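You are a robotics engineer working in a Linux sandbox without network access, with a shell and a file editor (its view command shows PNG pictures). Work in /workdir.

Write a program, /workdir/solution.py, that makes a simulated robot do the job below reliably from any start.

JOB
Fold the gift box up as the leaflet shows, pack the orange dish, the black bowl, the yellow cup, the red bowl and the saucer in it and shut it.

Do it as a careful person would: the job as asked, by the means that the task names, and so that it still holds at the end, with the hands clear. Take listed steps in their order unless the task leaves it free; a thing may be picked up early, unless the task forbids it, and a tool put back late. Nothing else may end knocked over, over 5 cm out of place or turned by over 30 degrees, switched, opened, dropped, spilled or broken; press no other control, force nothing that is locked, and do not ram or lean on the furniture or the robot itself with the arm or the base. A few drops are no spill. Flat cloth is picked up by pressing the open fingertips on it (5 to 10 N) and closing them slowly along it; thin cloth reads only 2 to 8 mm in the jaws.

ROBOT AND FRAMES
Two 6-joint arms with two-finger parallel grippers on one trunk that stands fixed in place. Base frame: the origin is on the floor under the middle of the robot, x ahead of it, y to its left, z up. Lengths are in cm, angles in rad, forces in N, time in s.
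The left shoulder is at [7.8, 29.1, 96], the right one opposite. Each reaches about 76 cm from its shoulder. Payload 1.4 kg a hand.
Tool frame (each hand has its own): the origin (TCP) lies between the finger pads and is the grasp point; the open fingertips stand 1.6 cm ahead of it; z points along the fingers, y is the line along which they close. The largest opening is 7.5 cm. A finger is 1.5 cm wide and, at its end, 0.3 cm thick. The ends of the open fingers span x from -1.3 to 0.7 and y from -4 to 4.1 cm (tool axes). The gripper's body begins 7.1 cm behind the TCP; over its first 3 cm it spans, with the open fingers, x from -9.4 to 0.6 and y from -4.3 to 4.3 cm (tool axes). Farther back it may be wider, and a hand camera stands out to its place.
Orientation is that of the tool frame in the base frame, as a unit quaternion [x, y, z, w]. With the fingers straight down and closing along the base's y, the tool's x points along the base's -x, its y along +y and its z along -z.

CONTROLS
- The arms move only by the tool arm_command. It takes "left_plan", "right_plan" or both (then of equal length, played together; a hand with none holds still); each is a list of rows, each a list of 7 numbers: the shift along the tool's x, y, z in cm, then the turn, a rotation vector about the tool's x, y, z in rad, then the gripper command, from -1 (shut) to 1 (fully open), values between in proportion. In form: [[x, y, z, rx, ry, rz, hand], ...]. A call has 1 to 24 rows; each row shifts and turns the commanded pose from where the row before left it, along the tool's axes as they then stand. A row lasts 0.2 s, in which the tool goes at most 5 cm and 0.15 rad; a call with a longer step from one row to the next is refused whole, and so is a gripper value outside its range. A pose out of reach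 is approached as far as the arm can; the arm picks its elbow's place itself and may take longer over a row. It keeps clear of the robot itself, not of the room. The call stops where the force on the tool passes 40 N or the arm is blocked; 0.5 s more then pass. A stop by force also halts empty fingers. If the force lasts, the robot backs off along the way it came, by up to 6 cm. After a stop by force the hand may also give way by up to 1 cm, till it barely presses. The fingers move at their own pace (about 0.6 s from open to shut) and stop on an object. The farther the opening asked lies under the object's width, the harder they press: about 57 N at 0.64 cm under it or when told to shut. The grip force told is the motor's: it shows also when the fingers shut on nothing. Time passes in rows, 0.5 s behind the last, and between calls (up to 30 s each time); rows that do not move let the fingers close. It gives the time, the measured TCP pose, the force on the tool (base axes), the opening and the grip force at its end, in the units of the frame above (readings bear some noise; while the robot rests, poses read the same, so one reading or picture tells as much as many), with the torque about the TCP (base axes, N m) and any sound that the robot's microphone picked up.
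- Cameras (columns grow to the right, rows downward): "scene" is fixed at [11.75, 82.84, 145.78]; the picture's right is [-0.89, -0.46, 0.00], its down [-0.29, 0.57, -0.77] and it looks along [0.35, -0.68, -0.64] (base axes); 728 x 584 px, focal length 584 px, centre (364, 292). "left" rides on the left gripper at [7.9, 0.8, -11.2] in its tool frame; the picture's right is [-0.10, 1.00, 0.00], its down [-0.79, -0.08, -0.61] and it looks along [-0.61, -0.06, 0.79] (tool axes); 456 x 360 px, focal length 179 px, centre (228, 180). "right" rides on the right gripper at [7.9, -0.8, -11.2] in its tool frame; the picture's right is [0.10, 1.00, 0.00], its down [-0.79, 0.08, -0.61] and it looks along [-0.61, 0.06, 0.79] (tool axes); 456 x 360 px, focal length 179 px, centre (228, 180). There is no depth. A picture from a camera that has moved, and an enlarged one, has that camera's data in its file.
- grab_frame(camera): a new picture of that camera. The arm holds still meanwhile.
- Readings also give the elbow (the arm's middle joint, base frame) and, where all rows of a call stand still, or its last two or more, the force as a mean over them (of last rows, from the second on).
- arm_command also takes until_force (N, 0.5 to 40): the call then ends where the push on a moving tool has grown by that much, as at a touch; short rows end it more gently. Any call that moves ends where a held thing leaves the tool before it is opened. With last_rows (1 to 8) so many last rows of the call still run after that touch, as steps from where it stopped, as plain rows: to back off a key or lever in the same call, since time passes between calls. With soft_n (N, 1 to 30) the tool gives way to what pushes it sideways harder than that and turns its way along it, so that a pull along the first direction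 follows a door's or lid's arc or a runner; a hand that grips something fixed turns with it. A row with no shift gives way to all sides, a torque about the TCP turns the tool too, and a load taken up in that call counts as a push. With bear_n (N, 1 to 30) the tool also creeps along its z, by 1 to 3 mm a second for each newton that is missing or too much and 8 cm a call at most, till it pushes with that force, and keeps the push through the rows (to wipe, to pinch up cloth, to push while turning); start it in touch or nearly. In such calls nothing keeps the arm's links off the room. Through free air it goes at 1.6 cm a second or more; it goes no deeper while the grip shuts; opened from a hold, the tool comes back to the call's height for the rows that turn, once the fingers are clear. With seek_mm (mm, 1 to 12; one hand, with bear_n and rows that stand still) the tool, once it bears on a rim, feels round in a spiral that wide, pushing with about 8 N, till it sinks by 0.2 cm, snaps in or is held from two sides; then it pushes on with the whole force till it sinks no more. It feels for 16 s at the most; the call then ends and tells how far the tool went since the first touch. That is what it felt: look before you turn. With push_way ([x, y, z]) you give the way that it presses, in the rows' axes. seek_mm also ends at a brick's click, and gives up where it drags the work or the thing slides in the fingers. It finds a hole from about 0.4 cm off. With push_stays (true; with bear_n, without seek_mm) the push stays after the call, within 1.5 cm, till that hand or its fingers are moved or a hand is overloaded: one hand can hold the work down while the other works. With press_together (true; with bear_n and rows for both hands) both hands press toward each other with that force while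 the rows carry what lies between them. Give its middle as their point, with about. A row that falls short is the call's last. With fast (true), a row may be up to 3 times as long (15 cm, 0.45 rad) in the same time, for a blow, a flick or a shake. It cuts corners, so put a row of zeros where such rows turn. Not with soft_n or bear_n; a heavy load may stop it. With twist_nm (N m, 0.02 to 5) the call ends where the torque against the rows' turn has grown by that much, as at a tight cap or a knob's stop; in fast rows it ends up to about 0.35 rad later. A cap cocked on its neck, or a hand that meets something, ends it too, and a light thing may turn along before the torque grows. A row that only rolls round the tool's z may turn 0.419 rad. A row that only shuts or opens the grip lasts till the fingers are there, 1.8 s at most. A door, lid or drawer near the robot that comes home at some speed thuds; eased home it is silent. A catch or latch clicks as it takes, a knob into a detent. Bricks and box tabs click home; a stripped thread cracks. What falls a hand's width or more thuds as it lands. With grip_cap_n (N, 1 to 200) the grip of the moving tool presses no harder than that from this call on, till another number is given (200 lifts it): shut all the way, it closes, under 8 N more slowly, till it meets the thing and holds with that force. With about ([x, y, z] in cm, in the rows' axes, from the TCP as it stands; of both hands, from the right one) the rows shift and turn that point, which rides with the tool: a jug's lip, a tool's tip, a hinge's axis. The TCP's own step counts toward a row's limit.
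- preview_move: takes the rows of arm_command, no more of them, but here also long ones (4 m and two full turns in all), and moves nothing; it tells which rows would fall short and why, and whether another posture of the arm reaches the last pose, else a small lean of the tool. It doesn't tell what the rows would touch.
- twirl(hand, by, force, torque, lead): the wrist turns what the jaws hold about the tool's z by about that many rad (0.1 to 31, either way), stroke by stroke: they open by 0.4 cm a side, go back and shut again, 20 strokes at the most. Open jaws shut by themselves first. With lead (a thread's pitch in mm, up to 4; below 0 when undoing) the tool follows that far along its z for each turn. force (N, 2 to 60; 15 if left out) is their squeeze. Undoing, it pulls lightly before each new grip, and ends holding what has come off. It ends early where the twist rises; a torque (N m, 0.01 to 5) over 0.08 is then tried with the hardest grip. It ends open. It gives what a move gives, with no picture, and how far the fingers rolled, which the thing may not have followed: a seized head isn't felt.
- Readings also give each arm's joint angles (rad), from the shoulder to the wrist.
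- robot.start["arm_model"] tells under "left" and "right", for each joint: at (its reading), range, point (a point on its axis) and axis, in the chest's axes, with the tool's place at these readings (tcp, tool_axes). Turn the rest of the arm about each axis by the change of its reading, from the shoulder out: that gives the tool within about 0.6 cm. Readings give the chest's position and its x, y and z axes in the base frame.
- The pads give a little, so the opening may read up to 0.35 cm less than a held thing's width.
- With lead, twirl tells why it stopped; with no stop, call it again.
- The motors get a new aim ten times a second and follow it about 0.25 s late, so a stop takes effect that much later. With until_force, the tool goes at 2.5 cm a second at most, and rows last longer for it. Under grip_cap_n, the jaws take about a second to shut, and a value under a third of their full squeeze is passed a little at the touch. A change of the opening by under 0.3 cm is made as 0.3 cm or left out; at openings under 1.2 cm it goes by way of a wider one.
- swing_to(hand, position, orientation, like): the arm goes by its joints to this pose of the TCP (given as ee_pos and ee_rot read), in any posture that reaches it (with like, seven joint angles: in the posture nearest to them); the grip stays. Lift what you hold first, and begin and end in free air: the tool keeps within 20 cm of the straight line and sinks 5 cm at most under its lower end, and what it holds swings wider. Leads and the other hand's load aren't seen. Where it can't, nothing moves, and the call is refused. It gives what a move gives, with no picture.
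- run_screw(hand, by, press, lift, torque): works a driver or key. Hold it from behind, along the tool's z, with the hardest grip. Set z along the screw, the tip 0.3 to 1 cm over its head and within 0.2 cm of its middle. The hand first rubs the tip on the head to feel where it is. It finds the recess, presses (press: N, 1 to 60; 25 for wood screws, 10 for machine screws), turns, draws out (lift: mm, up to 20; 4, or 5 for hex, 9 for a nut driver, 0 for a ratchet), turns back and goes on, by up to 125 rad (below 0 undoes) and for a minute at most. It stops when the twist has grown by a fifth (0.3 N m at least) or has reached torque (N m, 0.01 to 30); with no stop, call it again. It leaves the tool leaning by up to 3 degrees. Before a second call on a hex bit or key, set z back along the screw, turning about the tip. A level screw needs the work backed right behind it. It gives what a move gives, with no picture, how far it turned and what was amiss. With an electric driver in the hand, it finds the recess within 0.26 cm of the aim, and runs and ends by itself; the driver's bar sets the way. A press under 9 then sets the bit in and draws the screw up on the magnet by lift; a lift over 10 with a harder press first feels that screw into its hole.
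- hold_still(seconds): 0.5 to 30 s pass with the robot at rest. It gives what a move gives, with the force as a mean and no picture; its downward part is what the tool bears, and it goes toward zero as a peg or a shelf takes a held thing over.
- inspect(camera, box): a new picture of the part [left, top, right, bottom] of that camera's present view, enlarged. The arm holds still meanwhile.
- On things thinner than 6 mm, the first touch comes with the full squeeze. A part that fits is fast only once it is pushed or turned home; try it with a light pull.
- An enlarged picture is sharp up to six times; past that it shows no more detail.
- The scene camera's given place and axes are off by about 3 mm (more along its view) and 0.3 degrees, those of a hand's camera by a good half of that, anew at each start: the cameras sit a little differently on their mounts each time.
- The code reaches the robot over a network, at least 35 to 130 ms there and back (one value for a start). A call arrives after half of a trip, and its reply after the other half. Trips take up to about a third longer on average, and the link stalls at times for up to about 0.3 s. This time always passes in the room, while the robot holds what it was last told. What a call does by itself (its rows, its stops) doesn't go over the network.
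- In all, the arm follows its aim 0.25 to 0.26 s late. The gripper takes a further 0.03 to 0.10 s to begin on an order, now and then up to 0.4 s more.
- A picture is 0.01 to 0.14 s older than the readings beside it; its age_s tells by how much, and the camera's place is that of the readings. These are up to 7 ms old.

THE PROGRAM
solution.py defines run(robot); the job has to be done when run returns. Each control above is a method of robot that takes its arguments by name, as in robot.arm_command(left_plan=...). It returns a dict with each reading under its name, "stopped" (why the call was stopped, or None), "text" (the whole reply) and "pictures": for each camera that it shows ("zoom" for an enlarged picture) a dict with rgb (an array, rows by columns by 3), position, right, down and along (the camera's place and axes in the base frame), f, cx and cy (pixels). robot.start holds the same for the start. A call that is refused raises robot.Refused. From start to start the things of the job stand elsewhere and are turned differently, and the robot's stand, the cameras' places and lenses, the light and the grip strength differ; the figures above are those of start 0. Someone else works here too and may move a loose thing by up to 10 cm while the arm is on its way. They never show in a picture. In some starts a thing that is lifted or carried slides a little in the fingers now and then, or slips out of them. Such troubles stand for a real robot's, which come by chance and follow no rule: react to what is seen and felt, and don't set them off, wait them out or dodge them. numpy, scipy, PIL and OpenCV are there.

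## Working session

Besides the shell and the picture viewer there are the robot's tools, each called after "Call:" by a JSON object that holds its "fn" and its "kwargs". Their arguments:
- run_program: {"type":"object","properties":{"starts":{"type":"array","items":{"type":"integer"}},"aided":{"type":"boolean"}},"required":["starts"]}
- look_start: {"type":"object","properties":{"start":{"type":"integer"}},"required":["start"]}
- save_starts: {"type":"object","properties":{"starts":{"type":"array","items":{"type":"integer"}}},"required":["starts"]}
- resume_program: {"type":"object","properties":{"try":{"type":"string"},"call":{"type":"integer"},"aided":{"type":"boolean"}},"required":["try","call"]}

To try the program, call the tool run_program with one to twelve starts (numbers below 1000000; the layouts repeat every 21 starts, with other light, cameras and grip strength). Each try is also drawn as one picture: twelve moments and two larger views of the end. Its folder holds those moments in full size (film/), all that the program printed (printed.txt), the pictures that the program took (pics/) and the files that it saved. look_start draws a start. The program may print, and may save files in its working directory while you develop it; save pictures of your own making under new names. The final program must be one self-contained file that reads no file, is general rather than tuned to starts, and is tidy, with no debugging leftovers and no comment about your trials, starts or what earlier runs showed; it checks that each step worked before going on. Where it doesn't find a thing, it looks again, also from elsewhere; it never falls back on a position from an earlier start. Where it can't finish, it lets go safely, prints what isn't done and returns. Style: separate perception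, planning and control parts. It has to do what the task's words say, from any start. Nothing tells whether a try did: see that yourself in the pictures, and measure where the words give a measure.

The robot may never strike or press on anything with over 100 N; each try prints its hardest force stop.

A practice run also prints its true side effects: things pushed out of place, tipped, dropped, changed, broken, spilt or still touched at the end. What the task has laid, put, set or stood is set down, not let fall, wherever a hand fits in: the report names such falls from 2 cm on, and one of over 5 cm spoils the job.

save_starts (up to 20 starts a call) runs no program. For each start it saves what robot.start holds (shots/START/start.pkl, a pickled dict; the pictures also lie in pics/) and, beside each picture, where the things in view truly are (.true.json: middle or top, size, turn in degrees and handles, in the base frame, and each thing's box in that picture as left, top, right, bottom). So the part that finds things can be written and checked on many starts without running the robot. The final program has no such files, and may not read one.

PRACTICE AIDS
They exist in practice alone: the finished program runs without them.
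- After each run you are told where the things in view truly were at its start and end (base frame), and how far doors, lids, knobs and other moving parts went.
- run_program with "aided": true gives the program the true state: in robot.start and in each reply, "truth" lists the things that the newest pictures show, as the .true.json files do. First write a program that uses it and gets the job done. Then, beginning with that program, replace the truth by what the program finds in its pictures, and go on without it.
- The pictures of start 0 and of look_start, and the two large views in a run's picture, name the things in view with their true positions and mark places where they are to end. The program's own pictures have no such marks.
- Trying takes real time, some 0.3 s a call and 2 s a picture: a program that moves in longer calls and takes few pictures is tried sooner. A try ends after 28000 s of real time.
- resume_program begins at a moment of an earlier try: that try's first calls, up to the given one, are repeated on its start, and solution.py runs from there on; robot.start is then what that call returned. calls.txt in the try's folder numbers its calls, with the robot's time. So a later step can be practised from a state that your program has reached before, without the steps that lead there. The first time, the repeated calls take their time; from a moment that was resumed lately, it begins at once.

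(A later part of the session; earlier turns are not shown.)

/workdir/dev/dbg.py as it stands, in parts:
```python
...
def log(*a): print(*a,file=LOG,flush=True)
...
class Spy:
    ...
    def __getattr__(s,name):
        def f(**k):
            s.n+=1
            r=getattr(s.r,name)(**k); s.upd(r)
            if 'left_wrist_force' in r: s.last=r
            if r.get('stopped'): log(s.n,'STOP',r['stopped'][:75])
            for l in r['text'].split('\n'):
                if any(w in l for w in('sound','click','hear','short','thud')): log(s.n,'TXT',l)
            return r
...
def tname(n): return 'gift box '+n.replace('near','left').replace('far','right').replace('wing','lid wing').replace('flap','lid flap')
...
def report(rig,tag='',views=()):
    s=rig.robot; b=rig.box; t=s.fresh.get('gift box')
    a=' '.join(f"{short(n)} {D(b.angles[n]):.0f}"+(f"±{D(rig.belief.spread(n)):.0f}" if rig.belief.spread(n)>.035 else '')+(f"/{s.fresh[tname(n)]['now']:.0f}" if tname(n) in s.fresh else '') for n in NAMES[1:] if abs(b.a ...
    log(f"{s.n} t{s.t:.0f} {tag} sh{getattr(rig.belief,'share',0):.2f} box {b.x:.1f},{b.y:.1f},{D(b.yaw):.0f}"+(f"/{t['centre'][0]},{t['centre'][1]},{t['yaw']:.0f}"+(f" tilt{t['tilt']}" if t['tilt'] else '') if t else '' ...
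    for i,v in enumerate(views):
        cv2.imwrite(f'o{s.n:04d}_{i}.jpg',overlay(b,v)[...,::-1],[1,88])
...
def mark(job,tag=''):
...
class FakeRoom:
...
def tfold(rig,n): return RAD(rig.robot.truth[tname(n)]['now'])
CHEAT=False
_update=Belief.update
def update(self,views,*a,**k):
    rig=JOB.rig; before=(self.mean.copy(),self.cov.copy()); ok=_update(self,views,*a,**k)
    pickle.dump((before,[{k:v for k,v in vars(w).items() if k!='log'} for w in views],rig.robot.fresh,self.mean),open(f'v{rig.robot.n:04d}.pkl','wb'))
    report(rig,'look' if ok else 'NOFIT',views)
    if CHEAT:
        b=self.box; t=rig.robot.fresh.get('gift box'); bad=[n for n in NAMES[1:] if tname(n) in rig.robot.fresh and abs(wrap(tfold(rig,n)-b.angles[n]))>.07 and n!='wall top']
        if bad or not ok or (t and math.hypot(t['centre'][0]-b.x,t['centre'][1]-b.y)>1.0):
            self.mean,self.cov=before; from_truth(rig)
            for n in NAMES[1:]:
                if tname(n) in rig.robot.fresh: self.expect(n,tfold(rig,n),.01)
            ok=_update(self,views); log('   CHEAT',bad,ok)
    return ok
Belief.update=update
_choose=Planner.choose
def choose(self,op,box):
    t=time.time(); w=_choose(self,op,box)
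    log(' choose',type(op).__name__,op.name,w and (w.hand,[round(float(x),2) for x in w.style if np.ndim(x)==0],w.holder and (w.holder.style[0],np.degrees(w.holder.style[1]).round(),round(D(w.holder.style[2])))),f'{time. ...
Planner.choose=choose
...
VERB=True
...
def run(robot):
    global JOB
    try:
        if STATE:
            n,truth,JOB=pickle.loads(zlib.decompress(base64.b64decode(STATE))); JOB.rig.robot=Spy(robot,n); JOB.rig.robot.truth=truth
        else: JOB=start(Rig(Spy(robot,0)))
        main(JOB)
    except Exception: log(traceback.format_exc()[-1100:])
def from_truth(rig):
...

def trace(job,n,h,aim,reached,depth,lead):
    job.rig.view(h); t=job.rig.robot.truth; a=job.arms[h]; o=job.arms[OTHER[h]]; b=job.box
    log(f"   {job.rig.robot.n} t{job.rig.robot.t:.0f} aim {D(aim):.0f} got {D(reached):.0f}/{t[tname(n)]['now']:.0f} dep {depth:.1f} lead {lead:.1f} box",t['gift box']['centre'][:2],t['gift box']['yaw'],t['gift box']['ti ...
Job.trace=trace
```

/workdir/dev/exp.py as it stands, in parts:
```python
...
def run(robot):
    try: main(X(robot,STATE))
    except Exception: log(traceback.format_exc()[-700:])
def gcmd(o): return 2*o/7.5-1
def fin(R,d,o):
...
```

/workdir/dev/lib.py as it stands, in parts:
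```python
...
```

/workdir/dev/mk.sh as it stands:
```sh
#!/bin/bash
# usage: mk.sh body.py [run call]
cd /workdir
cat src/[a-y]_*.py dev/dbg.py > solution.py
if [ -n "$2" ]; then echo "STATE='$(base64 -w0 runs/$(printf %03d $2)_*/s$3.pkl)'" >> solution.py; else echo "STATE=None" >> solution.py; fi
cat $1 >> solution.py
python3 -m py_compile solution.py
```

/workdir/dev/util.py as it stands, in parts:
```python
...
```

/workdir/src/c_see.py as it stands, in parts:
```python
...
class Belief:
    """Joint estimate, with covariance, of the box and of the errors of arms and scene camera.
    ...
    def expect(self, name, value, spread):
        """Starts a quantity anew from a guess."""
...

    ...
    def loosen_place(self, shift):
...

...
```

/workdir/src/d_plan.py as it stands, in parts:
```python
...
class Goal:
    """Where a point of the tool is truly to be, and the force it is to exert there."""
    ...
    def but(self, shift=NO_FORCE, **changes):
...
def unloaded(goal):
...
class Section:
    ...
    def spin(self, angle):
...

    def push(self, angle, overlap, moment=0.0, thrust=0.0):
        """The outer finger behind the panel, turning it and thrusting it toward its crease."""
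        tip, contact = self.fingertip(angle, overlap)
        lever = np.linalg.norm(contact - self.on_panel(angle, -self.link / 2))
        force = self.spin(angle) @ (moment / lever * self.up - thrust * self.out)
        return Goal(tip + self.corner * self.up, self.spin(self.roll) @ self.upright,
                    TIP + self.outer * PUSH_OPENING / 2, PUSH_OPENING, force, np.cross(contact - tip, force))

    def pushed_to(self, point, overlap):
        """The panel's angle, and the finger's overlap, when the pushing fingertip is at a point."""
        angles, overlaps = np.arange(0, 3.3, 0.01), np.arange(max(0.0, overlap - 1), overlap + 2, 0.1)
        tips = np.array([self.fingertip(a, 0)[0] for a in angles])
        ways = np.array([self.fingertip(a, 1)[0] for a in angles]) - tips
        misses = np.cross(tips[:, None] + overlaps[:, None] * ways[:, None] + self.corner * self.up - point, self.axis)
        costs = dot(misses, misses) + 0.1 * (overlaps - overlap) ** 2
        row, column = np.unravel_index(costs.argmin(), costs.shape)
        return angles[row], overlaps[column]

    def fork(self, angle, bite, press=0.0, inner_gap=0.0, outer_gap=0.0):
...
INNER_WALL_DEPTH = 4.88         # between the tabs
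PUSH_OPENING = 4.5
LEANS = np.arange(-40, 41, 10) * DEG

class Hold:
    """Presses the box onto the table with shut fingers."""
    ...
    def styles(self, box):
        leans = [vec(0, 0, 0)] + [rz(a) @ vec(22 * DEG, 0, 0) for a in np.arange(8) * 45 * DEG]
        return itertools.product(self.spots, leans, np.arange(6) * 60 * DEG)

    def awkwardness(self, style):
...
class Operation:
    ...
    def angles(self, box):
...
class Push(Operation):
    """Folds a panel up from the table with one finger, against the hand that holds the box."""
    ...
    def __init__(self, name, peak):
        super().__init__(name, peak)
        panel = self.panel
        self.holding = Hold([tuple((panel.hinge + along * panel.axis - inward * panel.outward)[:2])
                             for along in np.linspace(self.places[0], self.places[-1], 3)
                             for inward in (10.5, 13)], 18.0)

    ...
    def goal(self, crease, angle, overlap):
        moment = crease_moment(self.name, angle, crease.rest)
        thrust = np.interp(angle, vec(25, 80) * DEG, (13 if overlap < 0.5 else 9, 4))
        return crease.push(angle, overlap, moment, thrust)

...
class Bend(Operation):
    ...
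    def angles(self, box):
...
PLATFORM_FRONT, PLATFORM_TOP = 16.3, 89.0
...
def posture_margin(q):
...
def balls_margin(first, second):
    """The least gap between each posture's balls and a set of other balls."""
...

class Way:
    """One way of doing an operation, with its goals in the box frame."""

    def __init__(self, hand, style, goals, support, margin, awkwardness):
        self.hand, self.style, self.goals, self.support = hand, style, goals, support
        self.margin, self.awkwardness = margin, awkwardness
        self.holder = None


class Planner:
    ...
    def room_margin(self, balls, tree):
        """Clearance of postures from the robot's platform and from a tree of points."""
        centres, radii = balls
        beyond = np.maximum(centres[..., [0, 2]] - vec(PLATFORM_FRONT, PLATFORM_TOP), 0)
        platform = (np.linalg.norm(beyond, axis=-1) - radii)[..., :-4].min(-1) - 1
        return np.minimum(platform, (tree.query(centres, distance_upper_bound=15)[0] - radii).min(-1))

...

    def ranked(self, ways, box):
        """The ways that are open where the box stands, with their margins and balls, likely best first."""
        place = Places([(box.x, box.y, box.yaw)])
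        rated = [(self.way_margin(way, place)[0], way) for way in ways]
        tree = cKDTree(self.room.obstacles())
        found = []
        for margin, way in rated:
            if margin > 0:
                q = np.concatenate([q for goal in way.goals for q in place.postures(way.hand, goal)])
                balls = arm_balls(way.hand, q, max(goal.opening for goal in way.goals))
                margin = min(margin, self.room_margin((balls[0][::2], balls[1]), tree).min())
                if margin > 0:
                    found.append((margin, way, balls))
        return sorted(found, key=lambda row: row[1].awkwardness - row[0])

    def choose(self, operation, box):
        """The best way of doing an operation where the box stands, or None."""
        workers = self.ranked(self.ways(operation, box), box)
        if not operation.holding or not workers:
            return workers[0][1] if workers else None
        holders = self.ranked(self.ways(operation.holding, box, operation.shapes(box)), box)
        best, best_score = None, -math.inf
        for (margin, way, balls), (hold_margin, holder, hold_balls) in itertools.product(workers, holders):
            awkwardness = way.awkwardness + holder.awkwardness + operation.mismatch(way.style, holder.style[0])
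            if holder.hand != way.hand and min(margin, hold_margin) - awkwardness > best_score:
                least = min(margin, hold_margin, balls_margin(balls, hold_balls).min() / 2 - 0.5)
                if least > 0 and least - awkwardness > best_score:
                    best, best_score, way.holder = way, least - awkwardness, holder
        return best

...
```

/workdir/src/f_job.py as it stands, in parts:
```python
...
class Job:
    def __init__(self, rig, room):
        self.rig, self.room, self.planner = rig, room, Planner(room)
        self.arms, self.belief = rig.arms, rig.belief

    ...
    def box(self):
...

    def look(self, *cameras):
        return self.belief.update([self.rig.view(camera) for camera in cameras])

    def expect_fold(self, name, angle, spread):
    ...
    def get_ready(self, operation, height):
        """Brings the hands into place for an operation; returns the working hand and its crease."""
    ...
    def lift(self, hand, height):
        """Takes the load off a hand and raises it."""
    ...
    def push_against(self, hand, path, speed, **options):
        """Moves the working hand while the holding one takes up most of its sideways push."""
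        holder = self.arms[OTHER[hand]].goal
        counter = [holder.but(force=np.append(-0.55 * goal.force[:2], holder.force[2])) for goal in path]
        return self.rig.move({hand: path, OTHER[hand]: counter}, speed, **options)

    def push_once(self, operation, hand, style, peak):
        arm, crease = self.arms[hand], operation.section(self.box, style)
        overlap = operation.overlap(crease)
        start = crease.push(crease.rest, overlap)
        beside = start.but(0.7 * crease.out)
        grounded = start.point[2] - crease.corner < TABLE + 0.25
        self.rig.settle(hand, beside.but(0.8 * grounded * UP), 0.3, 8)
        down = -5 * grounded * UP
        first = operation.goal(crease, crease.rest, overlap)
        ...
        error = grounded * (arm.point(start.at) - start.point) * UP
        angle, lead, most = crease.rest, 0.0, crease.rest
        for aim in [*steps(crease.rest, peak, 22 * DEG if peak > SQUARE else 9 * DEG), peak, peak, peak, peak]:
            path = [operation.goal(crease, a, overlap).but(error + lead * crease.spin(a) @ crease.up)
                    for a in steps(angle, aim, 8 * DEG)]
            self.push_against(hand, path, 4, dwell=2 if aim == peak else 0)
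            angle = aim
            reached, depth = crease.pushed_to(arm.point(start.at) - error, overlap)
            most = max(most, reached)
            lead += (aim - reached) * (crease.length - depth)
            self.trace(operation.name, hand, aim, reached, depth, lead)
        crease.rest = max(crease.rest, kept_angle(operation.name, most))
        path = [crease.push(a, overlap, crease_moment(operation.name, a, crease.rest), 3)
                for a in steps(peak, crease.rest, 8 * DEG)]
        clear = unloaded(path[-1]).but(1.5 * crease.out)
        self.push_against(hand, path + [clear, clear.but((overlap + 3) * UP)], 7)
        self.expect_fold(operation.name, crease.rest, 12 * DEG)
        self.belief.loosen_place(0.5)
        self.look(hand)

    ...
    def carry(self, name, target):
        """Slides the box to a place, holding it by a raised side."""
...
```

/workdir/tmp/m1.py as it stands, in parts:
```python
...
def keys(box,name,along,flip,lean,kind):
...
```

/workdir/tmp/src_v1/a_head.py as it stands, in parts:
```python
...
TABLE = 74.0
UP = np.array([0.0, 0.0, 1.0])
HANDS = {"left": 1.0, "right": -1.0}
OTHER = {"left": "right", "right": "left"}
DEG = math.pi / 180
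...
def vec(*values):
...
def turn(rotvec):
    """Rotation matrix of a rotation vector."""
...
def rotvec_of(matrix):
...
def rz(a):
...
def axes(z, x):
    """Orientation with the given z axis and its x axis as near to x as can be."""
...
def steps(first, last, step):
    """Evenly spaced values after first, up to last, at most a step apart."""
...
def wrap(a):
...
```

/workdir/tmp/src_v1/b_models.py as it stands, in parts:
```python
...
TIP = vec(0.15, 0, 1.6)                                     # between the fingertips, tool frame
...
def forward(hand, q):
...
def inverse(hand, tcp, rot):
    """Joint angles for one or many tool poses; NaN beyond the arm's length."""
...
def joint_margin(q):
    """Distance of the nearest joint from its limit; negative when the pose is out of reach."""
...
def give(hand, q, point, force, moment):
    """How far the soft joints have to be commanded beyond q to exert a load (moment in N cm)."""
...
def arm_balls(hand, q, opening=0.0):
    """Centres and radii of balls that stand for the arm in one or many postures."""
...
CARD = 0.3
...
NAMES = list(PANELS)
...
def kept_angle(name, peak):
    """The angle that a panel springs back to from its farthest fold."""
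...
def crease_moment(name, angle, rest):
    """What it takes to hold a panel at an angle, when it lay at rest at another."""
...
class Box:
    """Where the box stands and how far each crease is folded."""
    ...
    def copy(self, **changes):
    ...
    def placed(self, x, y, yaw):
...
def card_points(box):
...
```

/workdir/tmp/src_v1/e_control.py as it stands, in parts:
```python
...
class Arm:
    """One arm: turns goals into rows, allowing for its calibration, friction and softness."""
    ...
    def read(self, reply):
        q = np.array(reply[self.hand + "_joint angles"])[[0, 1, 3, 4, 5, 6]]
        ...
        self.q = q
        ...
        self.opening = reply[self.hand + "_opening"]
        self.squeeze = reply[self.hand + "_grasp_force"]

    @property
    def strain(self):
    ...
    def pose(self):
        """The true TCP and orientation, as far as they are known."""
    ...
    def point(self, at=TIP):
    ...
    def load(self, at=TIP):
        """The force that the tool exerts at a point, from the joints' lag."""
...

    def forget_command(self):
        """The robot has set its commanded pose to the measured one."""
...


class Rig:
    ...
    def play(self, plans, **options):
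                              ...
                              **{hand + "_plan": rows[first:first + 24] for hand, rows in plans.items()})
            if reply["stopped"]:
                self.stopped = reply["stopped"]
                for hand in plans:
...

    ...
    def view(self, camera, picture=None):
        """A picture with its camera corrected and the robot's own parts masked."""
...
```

```bash
cd /workdir; python3 - <<'E'
s=open('dev/dbg.py').read()
a=s.index('_update=Belief.update'); b=s.index('_choose=Planner')
s=s[:a]+'''_update=Belief.update
def update(self,view,*a,**k):
    rig=JOB.rig; before=(self.mean.copy(),self.cov.copy()); ok=_update(self,view,*a,**k)
    pickle.dump((before,{k:v for k,v in vars(view).items() if k!='log'},rig.robot.fresh,self.mean),open(f'v{rig.robot.n:04d}.pkl','wb'))
    report(rig,'look' if ok else 'NOFIT',[view])
    if CHEAT:
        b=self.box; t=rig.robot.fresh.get('gift box'); bad=[n for n in NAMES[1:] if tname(n) in rig.robot.fresh and abs(wrap(tfold(rig,n)-b.angles[n]))>.07 and n!='wall top']
        if bad or not ok or (t and math.hypot(t['centre'][0]-b.x,t['centre'][1]-b.y)>1.0):
            self.mean,self.cov=before; from_truth(rig)
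            for n in NAMES[1:]:
                if tname(n) in rig.robot.fresh: self.expect(n,tfold(rig,n),.01)
            ok=_update(self,view); log('   CHEAT',bad,ok)
    return ok
Belief.update=update
'''+s[b:]
s=s.replace("sh{getattr(rig.belief,'share',0):.2f}","sh{rig.belief.last_fit.share:.2f}/{rig.belief.last_fit.matched}/{rig.belief.last_fit.surprise:.0f}")
s=s.replace("log(s.n,'TXT',l)","log(s.n,'TXT',l.replace('out of reach, approached as far as the arm can','SHORT')[:130]) if name!='preview_move' else 0")
s=s.replace("w.holder and (w.holder.style[0],","w.holder and (np.round(w.holder.style[0],1),")
s+='''
def first_looks(job):
    for k,v,s in(('x',43,9),('y',-5,10),('yaw',0,.35)): job.belief.expect(k,v,s)
    for c in('scene','left','right'): _update(job.belief,job.rig.view(c,job.rig.robot.start['pictures'][c]))
    report(job.rig,'first')
'''
open('dev/dbg.py','w').write(s)
s=open('src/f_job.py').read()
s=s.replace('''    def look(self, *cameras):
        return self.belief.update([self.rig.view(camera) for camera in cameras])''','''    def look(self, camera):
        return self.belief.update(self.rig.view(camera))''')
open('src/f_job.py','w').write(s)
E
cat > tmp/e11.py <<'E'
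import re
def start(rig): return Job(rig,FakeRoom(23))
def row(p0,p1,g):
    return [*(p0[1].T@(p1[0]-p0[0])).tolist(),*rotvec_of(p0[1].T@p1[1]).tolist(),2*g/7.5-1]
def main(job):
    rig=job.rig; G=np.random.default_rng(1); out=[]
    def rnd(h,p):
        for i in range(50):
            rot=turn(np.append(G.normal(size=2)*.35,0))@axes(-UP,rz(G.uniform(0,6.3))[:,0])
            if posture_margin(inverse(h,p,rot))>0: return rot
    while len(out)<130:
        body=len(out)>=90
        g={h:G.choice([0,3,7.5]) for h in HANDS}
        if body:
            h='right'; p=vec(32,G.uniform(-35,5),G.uniform(68,80)); rot=rnd(h,p)
            if rot is None: continue
            poses={h:[(p-vec(k,0,0),rot) for k in range(24)]}
        else:
            c=vec(G.uniform(35,48),G.uniform(-10,10),G.uniform(70,78)); d=rz(G.uniform(-.3,3.45))[:,0]
            rl,rr=rnd('left',c+d*12),rnd('right',c)
            if rl is None or rr is None: continue
            poses={'right':[(c,rr)]*24,'left':[(c+d*(24-k),rl) for k in range(24)]}
        if any(joint_margin(inverse(h,*p))<0.02 for h in poses for p in poses[h][::4][:4]): continue
        plans={h+'_plan':[row(a,b,g[h]) for a,b in zip([job.arms[h].read_pose]+P,P)] for h,P in poses.items()}
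        try: r=rig.robot.preview_move(**plans)
        except rig.robot.Refused as e: log('refused',e); out.append(None); continue
        out.append((poses,g,r['text']))
    pickle.dump(out,open('prev.pkl','wb')); log(out[0][2]); log(out[-1][2]); log(r.keys())
E
dev/mk.sh tmp/e11.py
```

```text
(no output)
```

Call:
{"fn": "run_program", "kwargs": {"starts": [10], "aided": true}}

```text
start 10: the program ran to its end; ended at 6 s after 130 calls; force stops 0; side effects: none; picture: runs/031_start10/film.png
truly, at the start (base frame, cm): gift box middle [40.1, -16.2, 74.1], turned 5.0 degrees; orange dish middle [41.8, -42.2, 74.9], turned -41.0 degrees; gift box inside top [40.1, -16.0, 74.3], turned 5.0 degrees; black bowl middle [30.1, -39.9, 75.0], turned -173.0 degrees; yellow cup middle [54.6, -53.0, 75.1], turned 9.0 degrees; red bowl middle [59.4, 13.5, 75.0], turned -95.0 degrees; saucer middle [48.7, 35.3, 74.8], turned -85.0 degrees; gift box lid flap middle [37.4, 15.9, 74.1], turned to 0.0 degrees (shut 90.0, open 0.0); gift box left front ear middle [30.4, -28.3, 74.1], turned to -0.0 degrees (shut 90.0, open 0.0); gift box left lid wing middle [28.6, 5.2, 74.1], turned to 0.0 degrees (shut 90.0, open 0.0); gift box lid middle [38.3, 5.7, 74.1], turned to 0.0 degrees (shut 90.0, open 0.0); gift box inner wall middle [41.5, -33.1, 74.1], turned to -0.0 degrees (shut 90.0, open 0.0); gift box right lid wing middle [47.9, 6.8, 74.1], turned to 0.0 degrees (shut 90.0, open 0.0); gift box wall top middle [41.3, -30.3, 74.1], turned to -0.0 degrees (shut 90.0, open 0.0); gift box front wall middle [41.0, -27.4, 74.1], turned to -0.0 degrees (shut 90.0, open 0.0)
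truly, at the end (base frame, cm): gift box middle [40.1, -16.2, 74.1], turned 5.0 degrees; orange dish middle [41.8, -42.2, 74.9], turned -41.0 degrees; gift box inside top [40.1, -16.0, 74.3], turned 5.0 degrees; black bowl middle [30.1, -39.9, 75.0], turned -173.0 degrees; yellow cup middle [54.6, -53.0, 75.1], turned 9.0 degrees; red bowl middle [59.4, 13.5, 75.0], turned -95.0 degrees; saucer middle [48.7, 35.3, 74.8], turned -85.0 degrees; gift box lid flap middle [37.4, 15.9, 74.1], turned to 0.0 degrees (shut 90.0, open 0.0); gift box left front ear middle [30.4, -28.3, 74.1], turned to -0.0 degrees (shut 90.0, open 0.0); gift box left lid wing middle [28.6, 5.2, 74.1], turned to 0.0 degrees (shut 90.0, open 0.0); gift box lid middle [38.3, 5.7, 74.1], turned to 0.0 degrees (shut 90.0, open 0.0); gift box inner wall middle [41.5, -33.1, 74.1], turned to -0.0 degrees (shut 90.0, open 0.0); gift box right lid wing middle [47.9, 6.8, 74.1], turned to 0.0 degrees (shut 90.0, open 0.0); gift box wall top middle [41.3, -30.3, 74.1], turned to -0.0 degrees (shut 90.0, open 0.0); gift box front wall middle [41.0, -27.4, 74.1], turned to -0.0 degrees (shut 90.0, open 0.0)
truly, parts that move: gift box lid flap turns from 90 (shut) to 0 (open) degrees: 0 at the start, 0 to 0 on the way, 0 at the end; gift box left front ear turns from 90 (shut) to 0 (open) degrees: -0 at the start, -0 to -0 on the way, -0 at the end; gift box left lid wing turns from 90 (shut) to 0 (open) degrees: 0 at the start, 0 to 0 on the way, 0 at the end; gift box lid turns from 90 (shut) to 0 (open) degrees: 0 at the start, 0 to 0 on the way, 0 at the end; gift box inner wall turns from 90 (shut) to 0 (open) degrees: -0 at the start, -0 to -0 on the way, -0 at the end; gift box right lid wing turns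 from 90 (shut) to 0 (open) degrees: 0 at the start, 0 to 0 on the way, 0 at the end; gift box wall top turns from 90 (shut) to 0 (open) degrees: -0 at the start, -0 to -0 on the way, -0 at the end; gift box front wall turns from 90 (shut) to 0 (open) degrees: -0 at the start, -0 to -0 on the way, -0 at the end
```

```bash
cd /workdir; d=$(ls -d runs/* | sort -V | tail -1); cut -c1-700 $d/log.txt | tail -12
```

```text
left hand would fall short: row 20, 21, 22, 23, 24 (row 20: the arm would meet the other arm; short by 1.1 cm and 0.0 rad; no clear posture reaches the last pose from here; it does with the tool turned by [0.017, -0.244, -0.105] rad about the base axes)
right hand would fall short: row 16, 17, 18, 19, 20, 21, 22, 23, 24 (row 16: the arm would meet the robot's body; short by 1.3 cm and 0.0 rad; no clear posture reaches the last pose from here)
dict_keys(['stopped', 'text', 'right hand would fall short', 'truth', 'pictures'])
```

```bash
cd /workdir; cat > tmp/t3.py <<'E'
exec(open('/workdir/dev/lib.py').read())
import re
out=pickle.load(open(glob.glob('runs/031*/prev.pkl')[0],'rb'))
A=[];B=[]
for o in out:
    if not o: continue
    poses,g,text=o
    m=[(int(k),why,float(s)) for k,why,s in re.findall(r'\(row (\d+): ([^;]*); short by ([\d.]+)',text)]
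    if not m: continue
    k,why,s=min(m)
    if k<3: continue
    if 'other arm' in why:
        def at(i): return [arm_balls(h,inverse(h,*poses[h][i]),g[h]) for h in('left','right')]
        a,b=at(k-1); gaps=np.linalg.norm(a[0][:,None]-b[0],axis=-1)-a[1][:,None]-b[1]; i,j=np.unravel_index(gaps.argmin(),gaps.shape)
        a0=balls_margin(*at(k-2)); A.append((round(gaps.min()+(a0-gaps.min())*min(s,1),1),int(i),int(j)))
    elif 'body' in why and len(poses)==1:
        c,r=arm_balls('right',inverse('right',*poses['right'][k-1]),g['right'])
        beyond=np.maximum(c[:,[0,2]]-vec(PLATFORM_FRONT,PLATFORM_TOP),0); d=(np.linalg.norm(beyond,axis=-1)-r)[:-4]
        B.append((round(d.min()+s,1),int(d.argmin()),round(c[d.argmin(),2])))
print([(float(a),i,j) for a,i,j in sorted(A)]); print([(float(a),i,j) for a,i,j in sorted(B)])
E
python3 tmp/t3.py
```

```text
[(-5.5, 7, 4), (-4.2, 7, 6), (-3.7, 5, 7), (-3.3, 4, 4), (-3.2, 6, 5), (-3.0, 8, 11), (-2.8, 5, 6), (-2.7, 12, 11), (-2.5, 7, 4), (-2.4, 7, 6), (-2.4, 13, 14), (-2.3, 12, 11), (-2.1, 12, 11), (-1.9, 6, 6), (-1.7, 6, 4), (-1.7, 8, 11), (-1.7, 12, 11), (-1.6, 3, 1), (-1.2, 7, 7), (-1.1, 5, 11), (-1.1, 7, 4), (-0.9, 12, 11), (-0.7, 5, 4), (-0.2, 12, 6), (-0.1, 10, 11), (0.3, 5, 6), (0.4, 7, 7), (0.4, 13, 13), (1.0, 7, 7), (1.1, 13, 13), (1.2, 6, 6), (1.3, 7, 5), (1.8, 8, 7), (1.8, 15, 13), (1.9, 5, 6), (1.9, 13, 13), (2.6, 12, 11), (3.1, 7, 5), (3.2, 5, 6), (3.4, 5, 7), (4.4, 12, 11)]
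[(-2.7, 6, 76), (-2.5, 4, 76), (-2.2, 3, 72), (-2.2, 11, 88), (-2.2, 12, 90), (-2.1, 4, 77), (-2.0, 1, 72), (-1.9, 11, 88), (-1.8, 11, 78), (-1.7, 11, 87), (-1.6, 4, 78), (-1.5, 11, 85), (-1.4, 11, 90), (-1.3, 1, 73), (-1.2, 11, 84), (-1.1, 11, 79), (-1.1, 11, 80), (-0.9, 11, 82), (-0.7, 2, 76), (-0.6, 0, 76), (-0.6, 11, 80), (-0.1, 8, 90), (-0.1, 11, 82), (-0.1, 11, 85), (0.1, 1, 83), (0.1, 11, 91), (0.2, 11, 91), (0.2, 13, 90), (0.4, 6, 82), (1.0, 6, 79), (1.2, 6, 82), (1.4, 4, 86), (1.6, 6, 80), (1.6, 6, 81), (1.7, 6, 83), (1.7, 6, 85), (1.8, 6, 82), (1.8, 6, 85), (1.9, 6, 84)]
```

```bash
cd /workdir; python3 - <<'E'
s=open('src/d_plan.py').read()
s=s.replace('''    def push(self, angle, overlap, moment=0.0, thrust=0.0):''','''    def push(self, angle, overlap, moment=0.0, thrust=0.0):''')
s=s.replace('''        return Goal(tip + self.corner * self.up, self.spin(self.roll) @ self.upright,
                    TIP + self.outer * PUSH_OPENING / 2, PUSH_OPENING, force, np.cross(contact - tip, force))
''','''        slant = self.rest - self.roll
        opening = float(np.clip((overlap * math.cos(slant) + CARD) / math.sin(slant) + 1.3, 2.2, 5.0))
        return Goal(tip + self.corner * self.up, self.spin(self.roll) @ self.upright,
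                    TIP + self.outer * opening / 2, opening, force, np.cross(contact - tip, force))
''').replace("PUSH_OPENING = 4.5\n","")
s=s.replace('''        return angles[row], overlaps[column]
''','''        return angles[row], overlaps[column], math.sqrt(costs.min())
''').replace('''"""The panel's angle, and the finger's overlap, when the pushing fingertip is at a point."""''','''"""The panel's angle and the finger's overlap that best explain a fingertip's place, and the misfit."""''')
s=s.replace("(13 if overlap < 0.5 else 9, 4))","(11 if overlap < 0.2 else 6, 3.5))")
s=s.replace('''        self.holding = Hold([tuple((panel.hinge + along * panel.axis - inward * panel.outward)[:2])
                             for along in np.linspace(self.places[0], self.places[-1], 3)
                             for inward in (10.5, 13)], 18.0)''','''        depths = (9, 11.5) if name == "flap" else (10, 12.5, 18.5)
        self.holding = Hold([tuple((panel.hinge + along * panel.axis - inward * panel.outward)[:2])
                             for along in self.places for inward in depths], 18.0)''')
s=s.replace('''        return itertools.product(self.spots, leans, np.arange(6) * 60 * DEG)
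''','''        lying = card_points(box.placed(0, 0, 0))
        lying = cKDTree(lying[lying[:, 2] < TABLE + 0.4, :2])
        spots = [spot for spot in self.spots if lying.query(spot)[0] < 0.9]
        return itertools.product(spots, leans, np.arange(6) * 60 * DEG)
''')
s=s.replace('''margin = min(margin, self.room_margin((balls[0][::2], balls[1]), tree).min())''','''margin = min(margin, self.room_margin((balls[0][::2], balls[1]), tree).min(), platform_margin(balls).min())''')
s=s.replace('''        beyond = np.maximum(centres[..., [0, 2]] - vec(PLATFORM_FRONT, PLATFORM_TOP), 0)
        platform = (np.linalg.norm(beyond, axis=-1) - radii)[..., :-4].min(-1) - 1
        return np.minimum(platform, (tree''','''        return np.minimum(platform_margin(balls), (tree''')
s=s.replace('''class Way:''','''def platform_margin(balls):
    centres, radii = balls
    beyond = np.maximum(centres[..., [0, 2]] - vec(PLATFORM_FRONT, PLATFORM_TOP), 0)
    return (np.linalg.norm(beyond, axis=-1) - radii)[..., :-4].min(-1) - 1.5


class Way:''')
s=s.replace("balls_margin(balls, hold_balls).min() / 2 - 0.5)","balls_margin(balls, hold_balls).min() / 2 - 1.2)")
open('src/d_plan.py','w').write(s)

s=open('src/e_control.py').read()
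s=s.replace('''            if reply["stopped"]:
''','''            if "out of reach" in reply["text"] and not reply["stopped"]:
                self.stopped = "out of reach"
                for hand in plans:
                    self.arms[hand].infer_command()
                return False
            if reply["stopped"]:
''')
s=s.replace('''        self.squeeze = reply[self.hand + "_grasp_force"]
''','''        self.squeeze = reply[self.hand + "_grasp_force"]
        self.wrench = np.array([*reply[self.hand + "_wrist_force"], *reply[self.hand + "_moment"]])
''')
s=s.replace('''    def forget_command(self):''','''    def infer_command(self):
        """The robot has not taken the rows as given; the motors' torque tells where its command is."""
        self.aim = self.q + self.sag - give(self.hand, self.q, self.read_pose[0], self.wrench[:3], 100 * self.wrench[3:])
        self.aim_pose = forward(self.hand, self.aim)
        self.goal = Goal(self.point(), self.pose()[1], force=self.load())

    def forget_command(self):''')
open('src/e_control.py','w').write(s)

s=open('src/f_job.py').read()
s=s.replace("np.append(-0.55 * goal.force[:2]","np.append(-0.3 * goal.force[:2]")
a=s.index("        angle, lead, most = crease.rest"); b=s.index("        clear = unloaded(path[-1])")
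s=s[:a]+'''        angle, lead, most = crease.rest, 0.0, crease.rest
        for aim in [*steps(crease.rest, peak, 7 * DEG if overlap < 0.2 else 18 * DEG), peak, peak, peak]:
            path = [operation.goal(crease, a, overlap).but(error + lead * crease.spin(a) @ crease.up)
                    for a in steps(angle, aim, 8 * DEG)]
            done = self.push_against(hand, path, 4, dwell=3 if aim == angle else 0)
            angle = aim
            reached, depth, misfit = crease.pushed_to(arm.point(start.at) - error, overlap)
            self.trace(operation.name, hand, aim, reached, depth, lead, misfit)
            if not done or misfit > 1.2 or abs(reached - aim) > 35 * DEG:
                break
            most = max(most, reached)
            lead = float(np.clip(lead + (aim - reached) * (crease.length - depth), -2.5, 2.5))
        rest = max(crease.rest, kept_angle(operation.name, most))
        path = [crease.push(a, overlap, crease_moment(operation.name, a, rest), 2) for a in steps(most, rest, 8 * DEG)]
'''+s[b:]
s=s.replace("self.expect_fold(operation.name, crease.rest, 12 * DEG)\n        self.belief.loosen_place(0.5)","self.expect_fold(operation.name, rest, 12 * DEG)\n        self.belief.loosen_place(0.5)")
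open('src/f_job.py','w').write(s)
s=open('dev/dbg.py').read()
s=s.replace("def trace(job,n,h,aim,reached,depth,lead):","def trace(job,n,h,aim,reached,depth,lead,mis):").replace("dep {depth:.1f} lead","dep {depth:.1f} mis {mis:.1f} lead")
s+='''
REC=[]
_read=Arm.read
def read(self,reply):
    _read(self,reply)
    if hasattr(self,'aim'): REC.append((self.hand,self.aim.copy(),self.q.copy(),self.sag.copy(),self.wrench.copy(),self.heading.copy(),reply.get('stopped')))
Arm.read=read
'''
s=s.replace("    except Exception: log(traceback.format_exc()[-1100:])","    except Exception: log(traceback.format_exc()[-700:])\n    pickle.dump(REC,open('rec.pkl','wb'))")
open('dev/dbg.py','w').write(s)
E
python3 - <<'E'
import re
s=open('/workdir/src/f_job.py').read()
s=s.replace("        self.planner","        self.planner")
E
sed -i 's/        self.arms, self.belief = rig.arms, rig.belief/&/' src/f_job.py
python3 - <<'E'
s=open('/workdir/src/d_plan.py').read()
print(s[s.index('    def ranked'):s.index('    def choose')])
E
cat > tmp/e10.py <<'E'
CHEAT=True; VERB=False
def start(rig): return Job(rig,FakeRoom(23))
def fold(job,n,peak):
    op=Push(n,RAD(peak)); h,style=job.get_ready(op,4)
    for i in range(3):
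        if job.box.fold(n)<RAD(3): job.push_once(op,h,style,RAD(28))
    job.push_once(op,h,style,op.peak)
    job.lift(OTHER[h],6); mark(job,n)
def main(job):
    first_looks(job)
    fold(job,'near side',140); job.carry('near side',Box(40,-10,RAD(18))); mark(job,'carried'); fold(job,'far side',65)
E
dev/mk.sh tmp/e10.py
cat > tmp/t.py <<'E'
exec(open('/workdir/dev/lib.py').read())
class FakeRoom:
    def __init__(s,edge): s.edge=edge
    def table_margin(s,p): return p[...,0]-s.edge
    def obstacles(s): return np.array([[s.edge+42,y,z] for y in range(-20,21,2) for z in range(74,100,2)],float)
P=Planner(FakeRoom(23))
for pl in [(40,-16,5),(42,-15,-4),(40,-2,-11),(47,8,-1),(40,-10,18),(45,-2,-14),(51,4,8)]:
  for n,b,pk in (('near side',{},2.5),('far side',{'near side':1.5},1.1)):
    t=time.time(); w=P.choose(Push(n,pk),Box(pl[0],pl[1],pl[2]*DEG).copy(**b))
    print(pl,n,w and (w.hand,np.round(w.style,2),np.round(w.holder.style[0],1),np.degrees(w.holder.style[1]).round(),round(w.holder.style[2]/DEG)),round(time.time()-t,1))
E
python3 tmp/t.py
```

```text
    def ranked(self, ways, box):
        """The ways that are open where the box stands, with their margins and balls, likely best first."""
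        place = Places([(box.x, box.y, box.yaw)])
        rated = [(self.way_margin(way, place)[0], way) for way in ways]
        tree = cKDTree(self.room.obstacles())
        found = []
        for margin, way in rated:
            if margin > 0:
                q = np.concatenate([q for goal in way.goals for q in place.postures(way.hand, goal)])
                balls = arm_balls(way.hand, q, max(goal.opening for goal in way.goals))
                margin = min(margin, self.room_margin((balls[0][::2], balls[1]), tree).min(), platform_margin(balls).min())
                if margin > 0:
                    found.append((margin, way, balls))
        return sorted(found, key=lambda row: row[1].awkwardness - row[0])


(40, -16, 5) near side ('left', array([-5.82,  1.  ,  0.7 , -0.35]), array([10.4, -5.8]), array([22.,  0.,  0.]), 180) 1.6
(40, -16, 5) far side ('right', array([ 0.  , -1.  ,  0.35, -0.12]), array([-4.4,  5.8]), array([-16.,  16.,   0.]), 240) 1.1
(42, -15, -4) near side ('left', array([ 0.  ,  1.  ,  0.7 , -0.35]), array([10.4,  0. ]), array([22.,  0.,  0.]), 240) 1.7
(42, -15, -4) far side ('right', array([ 0.  , -1.  ,  0.35, -0.12]), array([-4.4,  5.8]), array([0., 0., 0.]), 240) 1.2
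(40, -2, -11) near side ('left', array([ 0.  ,  1.  ,  0.52, -0.35]), array([10.4,  0. ]), array([22.,  0.,  0.]), 240) 1.9
(40, -2, -11) far side ('right', array([ 0.  ,  1.  ,  0.7 , -0.35]), array([-1.8,  5.8]), array([-22.,   0.,   0.]), 240) 1.2
(47, 8, -1) near side ('right', array([ 0.  , -1.  , -0.7 , -0.35]), array([4.4, 5.8]), array([-22.,   0.,   0.]), 180) 2.0
(47, 8, -1) far side None 0.6
(40, -10, 18) near side ('right', array([ 0.  ,  1.  , -0.17, -0.35]), array([10.4,  0. ]), array([-22.,   0.,   0.]), 180) 1.6
(40, -10, 18) far side ('left', array([ 0.  , -1.  , -0.7 , -0.12]), array([-1.8, -5.8]), array([22.,  0.,  0.]), 120) 1.2
(45, -2, -14) near side ('left', array([-5.82,  1.  ,  0.52, -0.58]), array([10.4, -5.8]), array([22.,  0.,  0.]), 240) 1.6
(45, -2, -14) far side ('right', array([ 0.  ,  1.  ,  0.7 , -0.12]), array([-1.8,  5.8]), array([-22.,   0.,   0.]), 240) 1.1
(51, 4, 8) near side ('right', array([ 0.  , -1.  , -0.35, -0.58]), array([4.4, 5.8]), array([-22.,   0.,   0.]), 120) 1.6
(51, 4, 8) far side None 0.6
```

Call:
{"fn": "run_program", "kwargs": {"starts": [10,2], "aided": true}}

```text
start 10: the program ran to its end; ended at 159 s after 101 calls; force stops 3, the hardest at 40 N; side effects: none; picture: runs/032_start10/film.png
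truly, at the start (base frame, cm): gift box middle [40.1, -16.2, 74.1], turned 5.0 degrees; orange dish middle [41.8, -42.2, 74.9], turned -41.0 degrees; gift box inside top [40.1, -16.0, 74.3], turned 5.0 degrees; black bowl middle [30.1, -39.9, 75.0], turned -173.0 degrees; yellow cup middle [54.6, -53.0, 75.1], turned 9.0 degrees; red bowl middle [59.4, 13.5, 75.0], turned -95.0 degrees; saucer middle [48.7, 35.3, 74.8], turned -85.0 degrees; gift box lid flap middle [37.4, 15.9, 74.1], turned to 0.0 degrees (shut 90.0, open 0.0); gift box left front ear middle [30.4, -28.3, 74.1], turned to -0.0 degrees (shut 90.0, open 0.0); gift box left lid wing middle [28.6, 5.2, 74.1], turned to 0.0 degrees (shut 90.0, open 0.0); gift box lid middle [38.3, 5.7, 74.1], turned to 0.0 degrees (shut 90.0, open 0.0); gift box inner wall middle [41.5, -33.1, 74.1], turned to -0.0 degrees (shut 90.0, open 0.0); gift box right lid wing middle [47.9, 6.8, 74.1], turned to 0.0 degrees (shut 90.0, open 0.0); gift box wall top middle [41.3, -30.3, 74.1], turned to -0.0 degrees (shut 90.0, open 0.0); gift box front wall middle [41.0, -27.4, 74.1], turned to -0.0 degrees (shut 90.0, open 0.0)
truly, at the end (base frame, cm): gift box middle [25.9, -19.3, 74.2], turned -54.0 degrees; orange dish middle [41.8, -42.2, 74.9], turned -41.0 degrees; gift box inside top [26.1, -19.2, 74.3], turned -54.0 degrees; black bowl middle [28.3, -41.5, 75.0], turned -128.0 degrees; yellow cup middle [54.6, -53.0, 75.1], turned 9.0 degrees; red bowl middle [62.7, 13.5, 75.0], turned -111.0 degrees; saucer middle [48.7, 35.3, 74.8], turned -85.0 degrees; gift box left back ear middle [28.7, -4.1, 74.2], turned to 1.4 degrees (shut 90.0, open 0.0); gift box right back ear middle [41.3, -21.4, 74.2], turned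 to 0.6 degrees (shut 90.0, open 0.0); gift box right side middle [32.2, -28.0, 74.2], turned to -0.1 degrees (shut 90.0, open 0.0); gift box left lid wing middle [38.2, 1.6, 74.2], turned to 0.0 degrees (shut 90.0, open 0.0); gift box back wall middle [35.0, -12.7, 74.2], turned to -0.1 degrees (shut 90.0, open 0.0); gift box left side middle [19.6, -10.7, 74.2], turned to -0.1 degrees (shut 90.0, open 0.0); gift box lid middle [43.7, -6.5, 74.2], turned to 0.1 degrees (shut 90.0, open 0.0); gift box right lid wing middle [49.6, -14.1, 74.2], turned to 0.3 degrees (shut 90.0, open 0.0); gift box right front ear middle [23.1, -34.6, 74.2], turned to 0.2 degrees (shut 90.0, open 0.0)
truly, parts that move: gift box lid flap turns from 90 (shut) to 0 (open) degrees: 0 at the start, 0 to 0 on the way, 0 at the end; gift box left front ear turns from 90 (shut) to 0 (open) degrees: -0 at the start, -0.1 to 0.7 on the way, 0.7 at the end; gift box left lid wing turns from 90 (shut) to 0 (open) degrees: 0 at the start, -0.4 to 0.2 on the way, 0 at the end; gift box lid turns from 90 (shut) to 0 (open) degrees: 0 at the start, -0.1 to 0.1 on the way, 0.1 at the end; gift box inner wall turns from 90 (shut) to 0 (open) degrees: -0 at the start, -0 to 0.1 on the way, 0.1 at the end; gift box right lid wing turns from 90 (shut) to 0 (open) degrees: 0 at the start, 0 to 0.3 on the way, 0.3 at the end; gift box wall top turns from 90 (shut) to 0 (open) degrees: -0 at the start, -0 to 0.1 on the way, 0.1 at the end; gift box front wall turns from 90 (shut) to 0 (open) degrees: -0 at the start, -0.3 to 0.1 on the way, -0.3 at the end

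start 2: the program ran to its end; ended at 78 s after 41 calls; force stops 0; side effects: none; picture: runs/032_start2/film.png
truly, at the start (base frame, cm): gift box middle [39.8, -2.5, 74.1], turned -11.0 degrees; orange dish middle [46.9, -36.1, 74.9], turned -170.0 degrees; gift box inside top [39.8, -2.3, 74.3], turned -11.0 degrees; black bowl middle [63.8, -36.8, 75.0], turned 124.0 degrees; yellow cup middle [27.1, -25.5, 75.1], turned 179.0 degrees; red bowl middle [28.5, 29.6, 75.0], turned -149.0 degrees; saucer middle [35.8, 41.3, 74.8], turned -178.0 degrees; gift box left front ear middle [27.2, -11.5, 74.1], turned to -0.0 degrees (shut 90.0, open 0.0); gift box wall top middle [37.1, -16.3, 74.1], turned to -0.0 degrees (shut 90.0, open 0.0); gift box inner wall middle [36.6, -19.1, 74.1], turned to -0.0 degrees (shut 90.0, open 0.0); gift box front wall middle [37.7, -13.5, 74.1], turned to -0.0 degrees (shut 90.0, open 0.0); gift box left back ear middle [31.4, 10.6, 74.1], turned to 0.0 degrees (shut 90.0, open 0.0); gift box left side middle [29.3, -0.4, 74.1], turned to -0.0 degrees (shut 90.0, open 0.0); gift box back wall middle [42.0, 8.6, 74.1], turned to -0.0 degrees (shut 90.0, open 0.0); gift box left lid wing middle [34.6, 21.2, 74.1], turned to 0.0 degrees (shut 90.0, open 0.0); gift box right front ear middle [48.2, -15.5, 74.1], turned to -0.0 degrees (shut 90.0, open 0.0)
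truly, at the end (base frame, cm): gift box middle [41.6, -3.0, 74.2], turned -8.0 degrees; orange dish middle [46.9, -36.1, 74.9], turned -170.0 degrees; gift box inside top [41.6, -2.8, 74.3], turned -8.0 degrees; black bowl middle [63.8, -36.8, 75.0], turned 124.0 degrees; yellow cup middle [27.1, -25.5, 75.1], turned 179.0 degrees; red bowl middle [28.5, 29.6, 75.0], turned -149.0 degrees; saucer middle [35.8, 41.3, 74.8], turned -178.0 degrees; gift box left side middle [31.0, -1.5, 74.1], turned to -0.0 degrees (shut 90.0, open 0.0); gift box left front ear middle [29.4, -12.6, 74.2], turned to 0.5 degrees (shut 90.0, open 0.0); gift box left back ear middle [32.6, 9.6, 74.2], turned to 0.0 degrees (shut 90.0, open 0.0); gift box front wall middle [40.0, -14.1, 74.2], turned to 0.1 degrees (shut 90.0, open 0.0); gift box wall top middle [39.6, -17.0, 74.2], turned to -0.0 degrees (shut 90.0, open 0.0); gift box back wall middle [43.2, 8.1, 74.1], turned to -0.0 degrees (shut 90.0, open 0.0); gift box inner wall middle [39.2, -19.8, 74.2], turned to -0.0 degrees (shut 90.0, open 0.0); gift box right side middle [52.2, -4.5, 74.2], turned to 0.0 degrees (shut 90.0, open 0.0); gift box right front ear middle [50.6, -15.7, 74.2], turned to 0.1 degrees (shut 90.0, open 0.0)
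truly, parts that move: gift box left front ear turns from 90 (shut) to 0 (open) degrees: -0 at the start, -0 to 0.5 on the way, 0.5 at the end; gift box wall top turns from 90 (shut) to 0 (open) degrees: -0 at the start, -0 to -0 on the way, -0 at the end; gift box inner wall turns from 90 (shut) to 0 (open) degrees: -0 at the start, -0 to -0 on the way, -0 at the end; gift box front wall turns from 90 (shut) to 0 (open) degrees: -0 at the start, -0 to 0.1 on the way, 0.1 at the end; gift box left back ear turns from 90 (shut) to 0 (open) degrees: 0 at the start, 0 to 0 on the way, 0 at the end; gift box left side turns from 90 (shut) to 0 (open) degrees: -0 at the start, -0.1 to -0 on the way, -0 at the end; gift box back wall turns from 90 (shut) to 0 (open) degrees: -0 at the start, -0 to -0 on the way, -0 at the end; gift box left lid wing turns from 90 (shut) to 0 (open) degrees: 0 at the start, 0 to 0 on the way, 0 at the end
```

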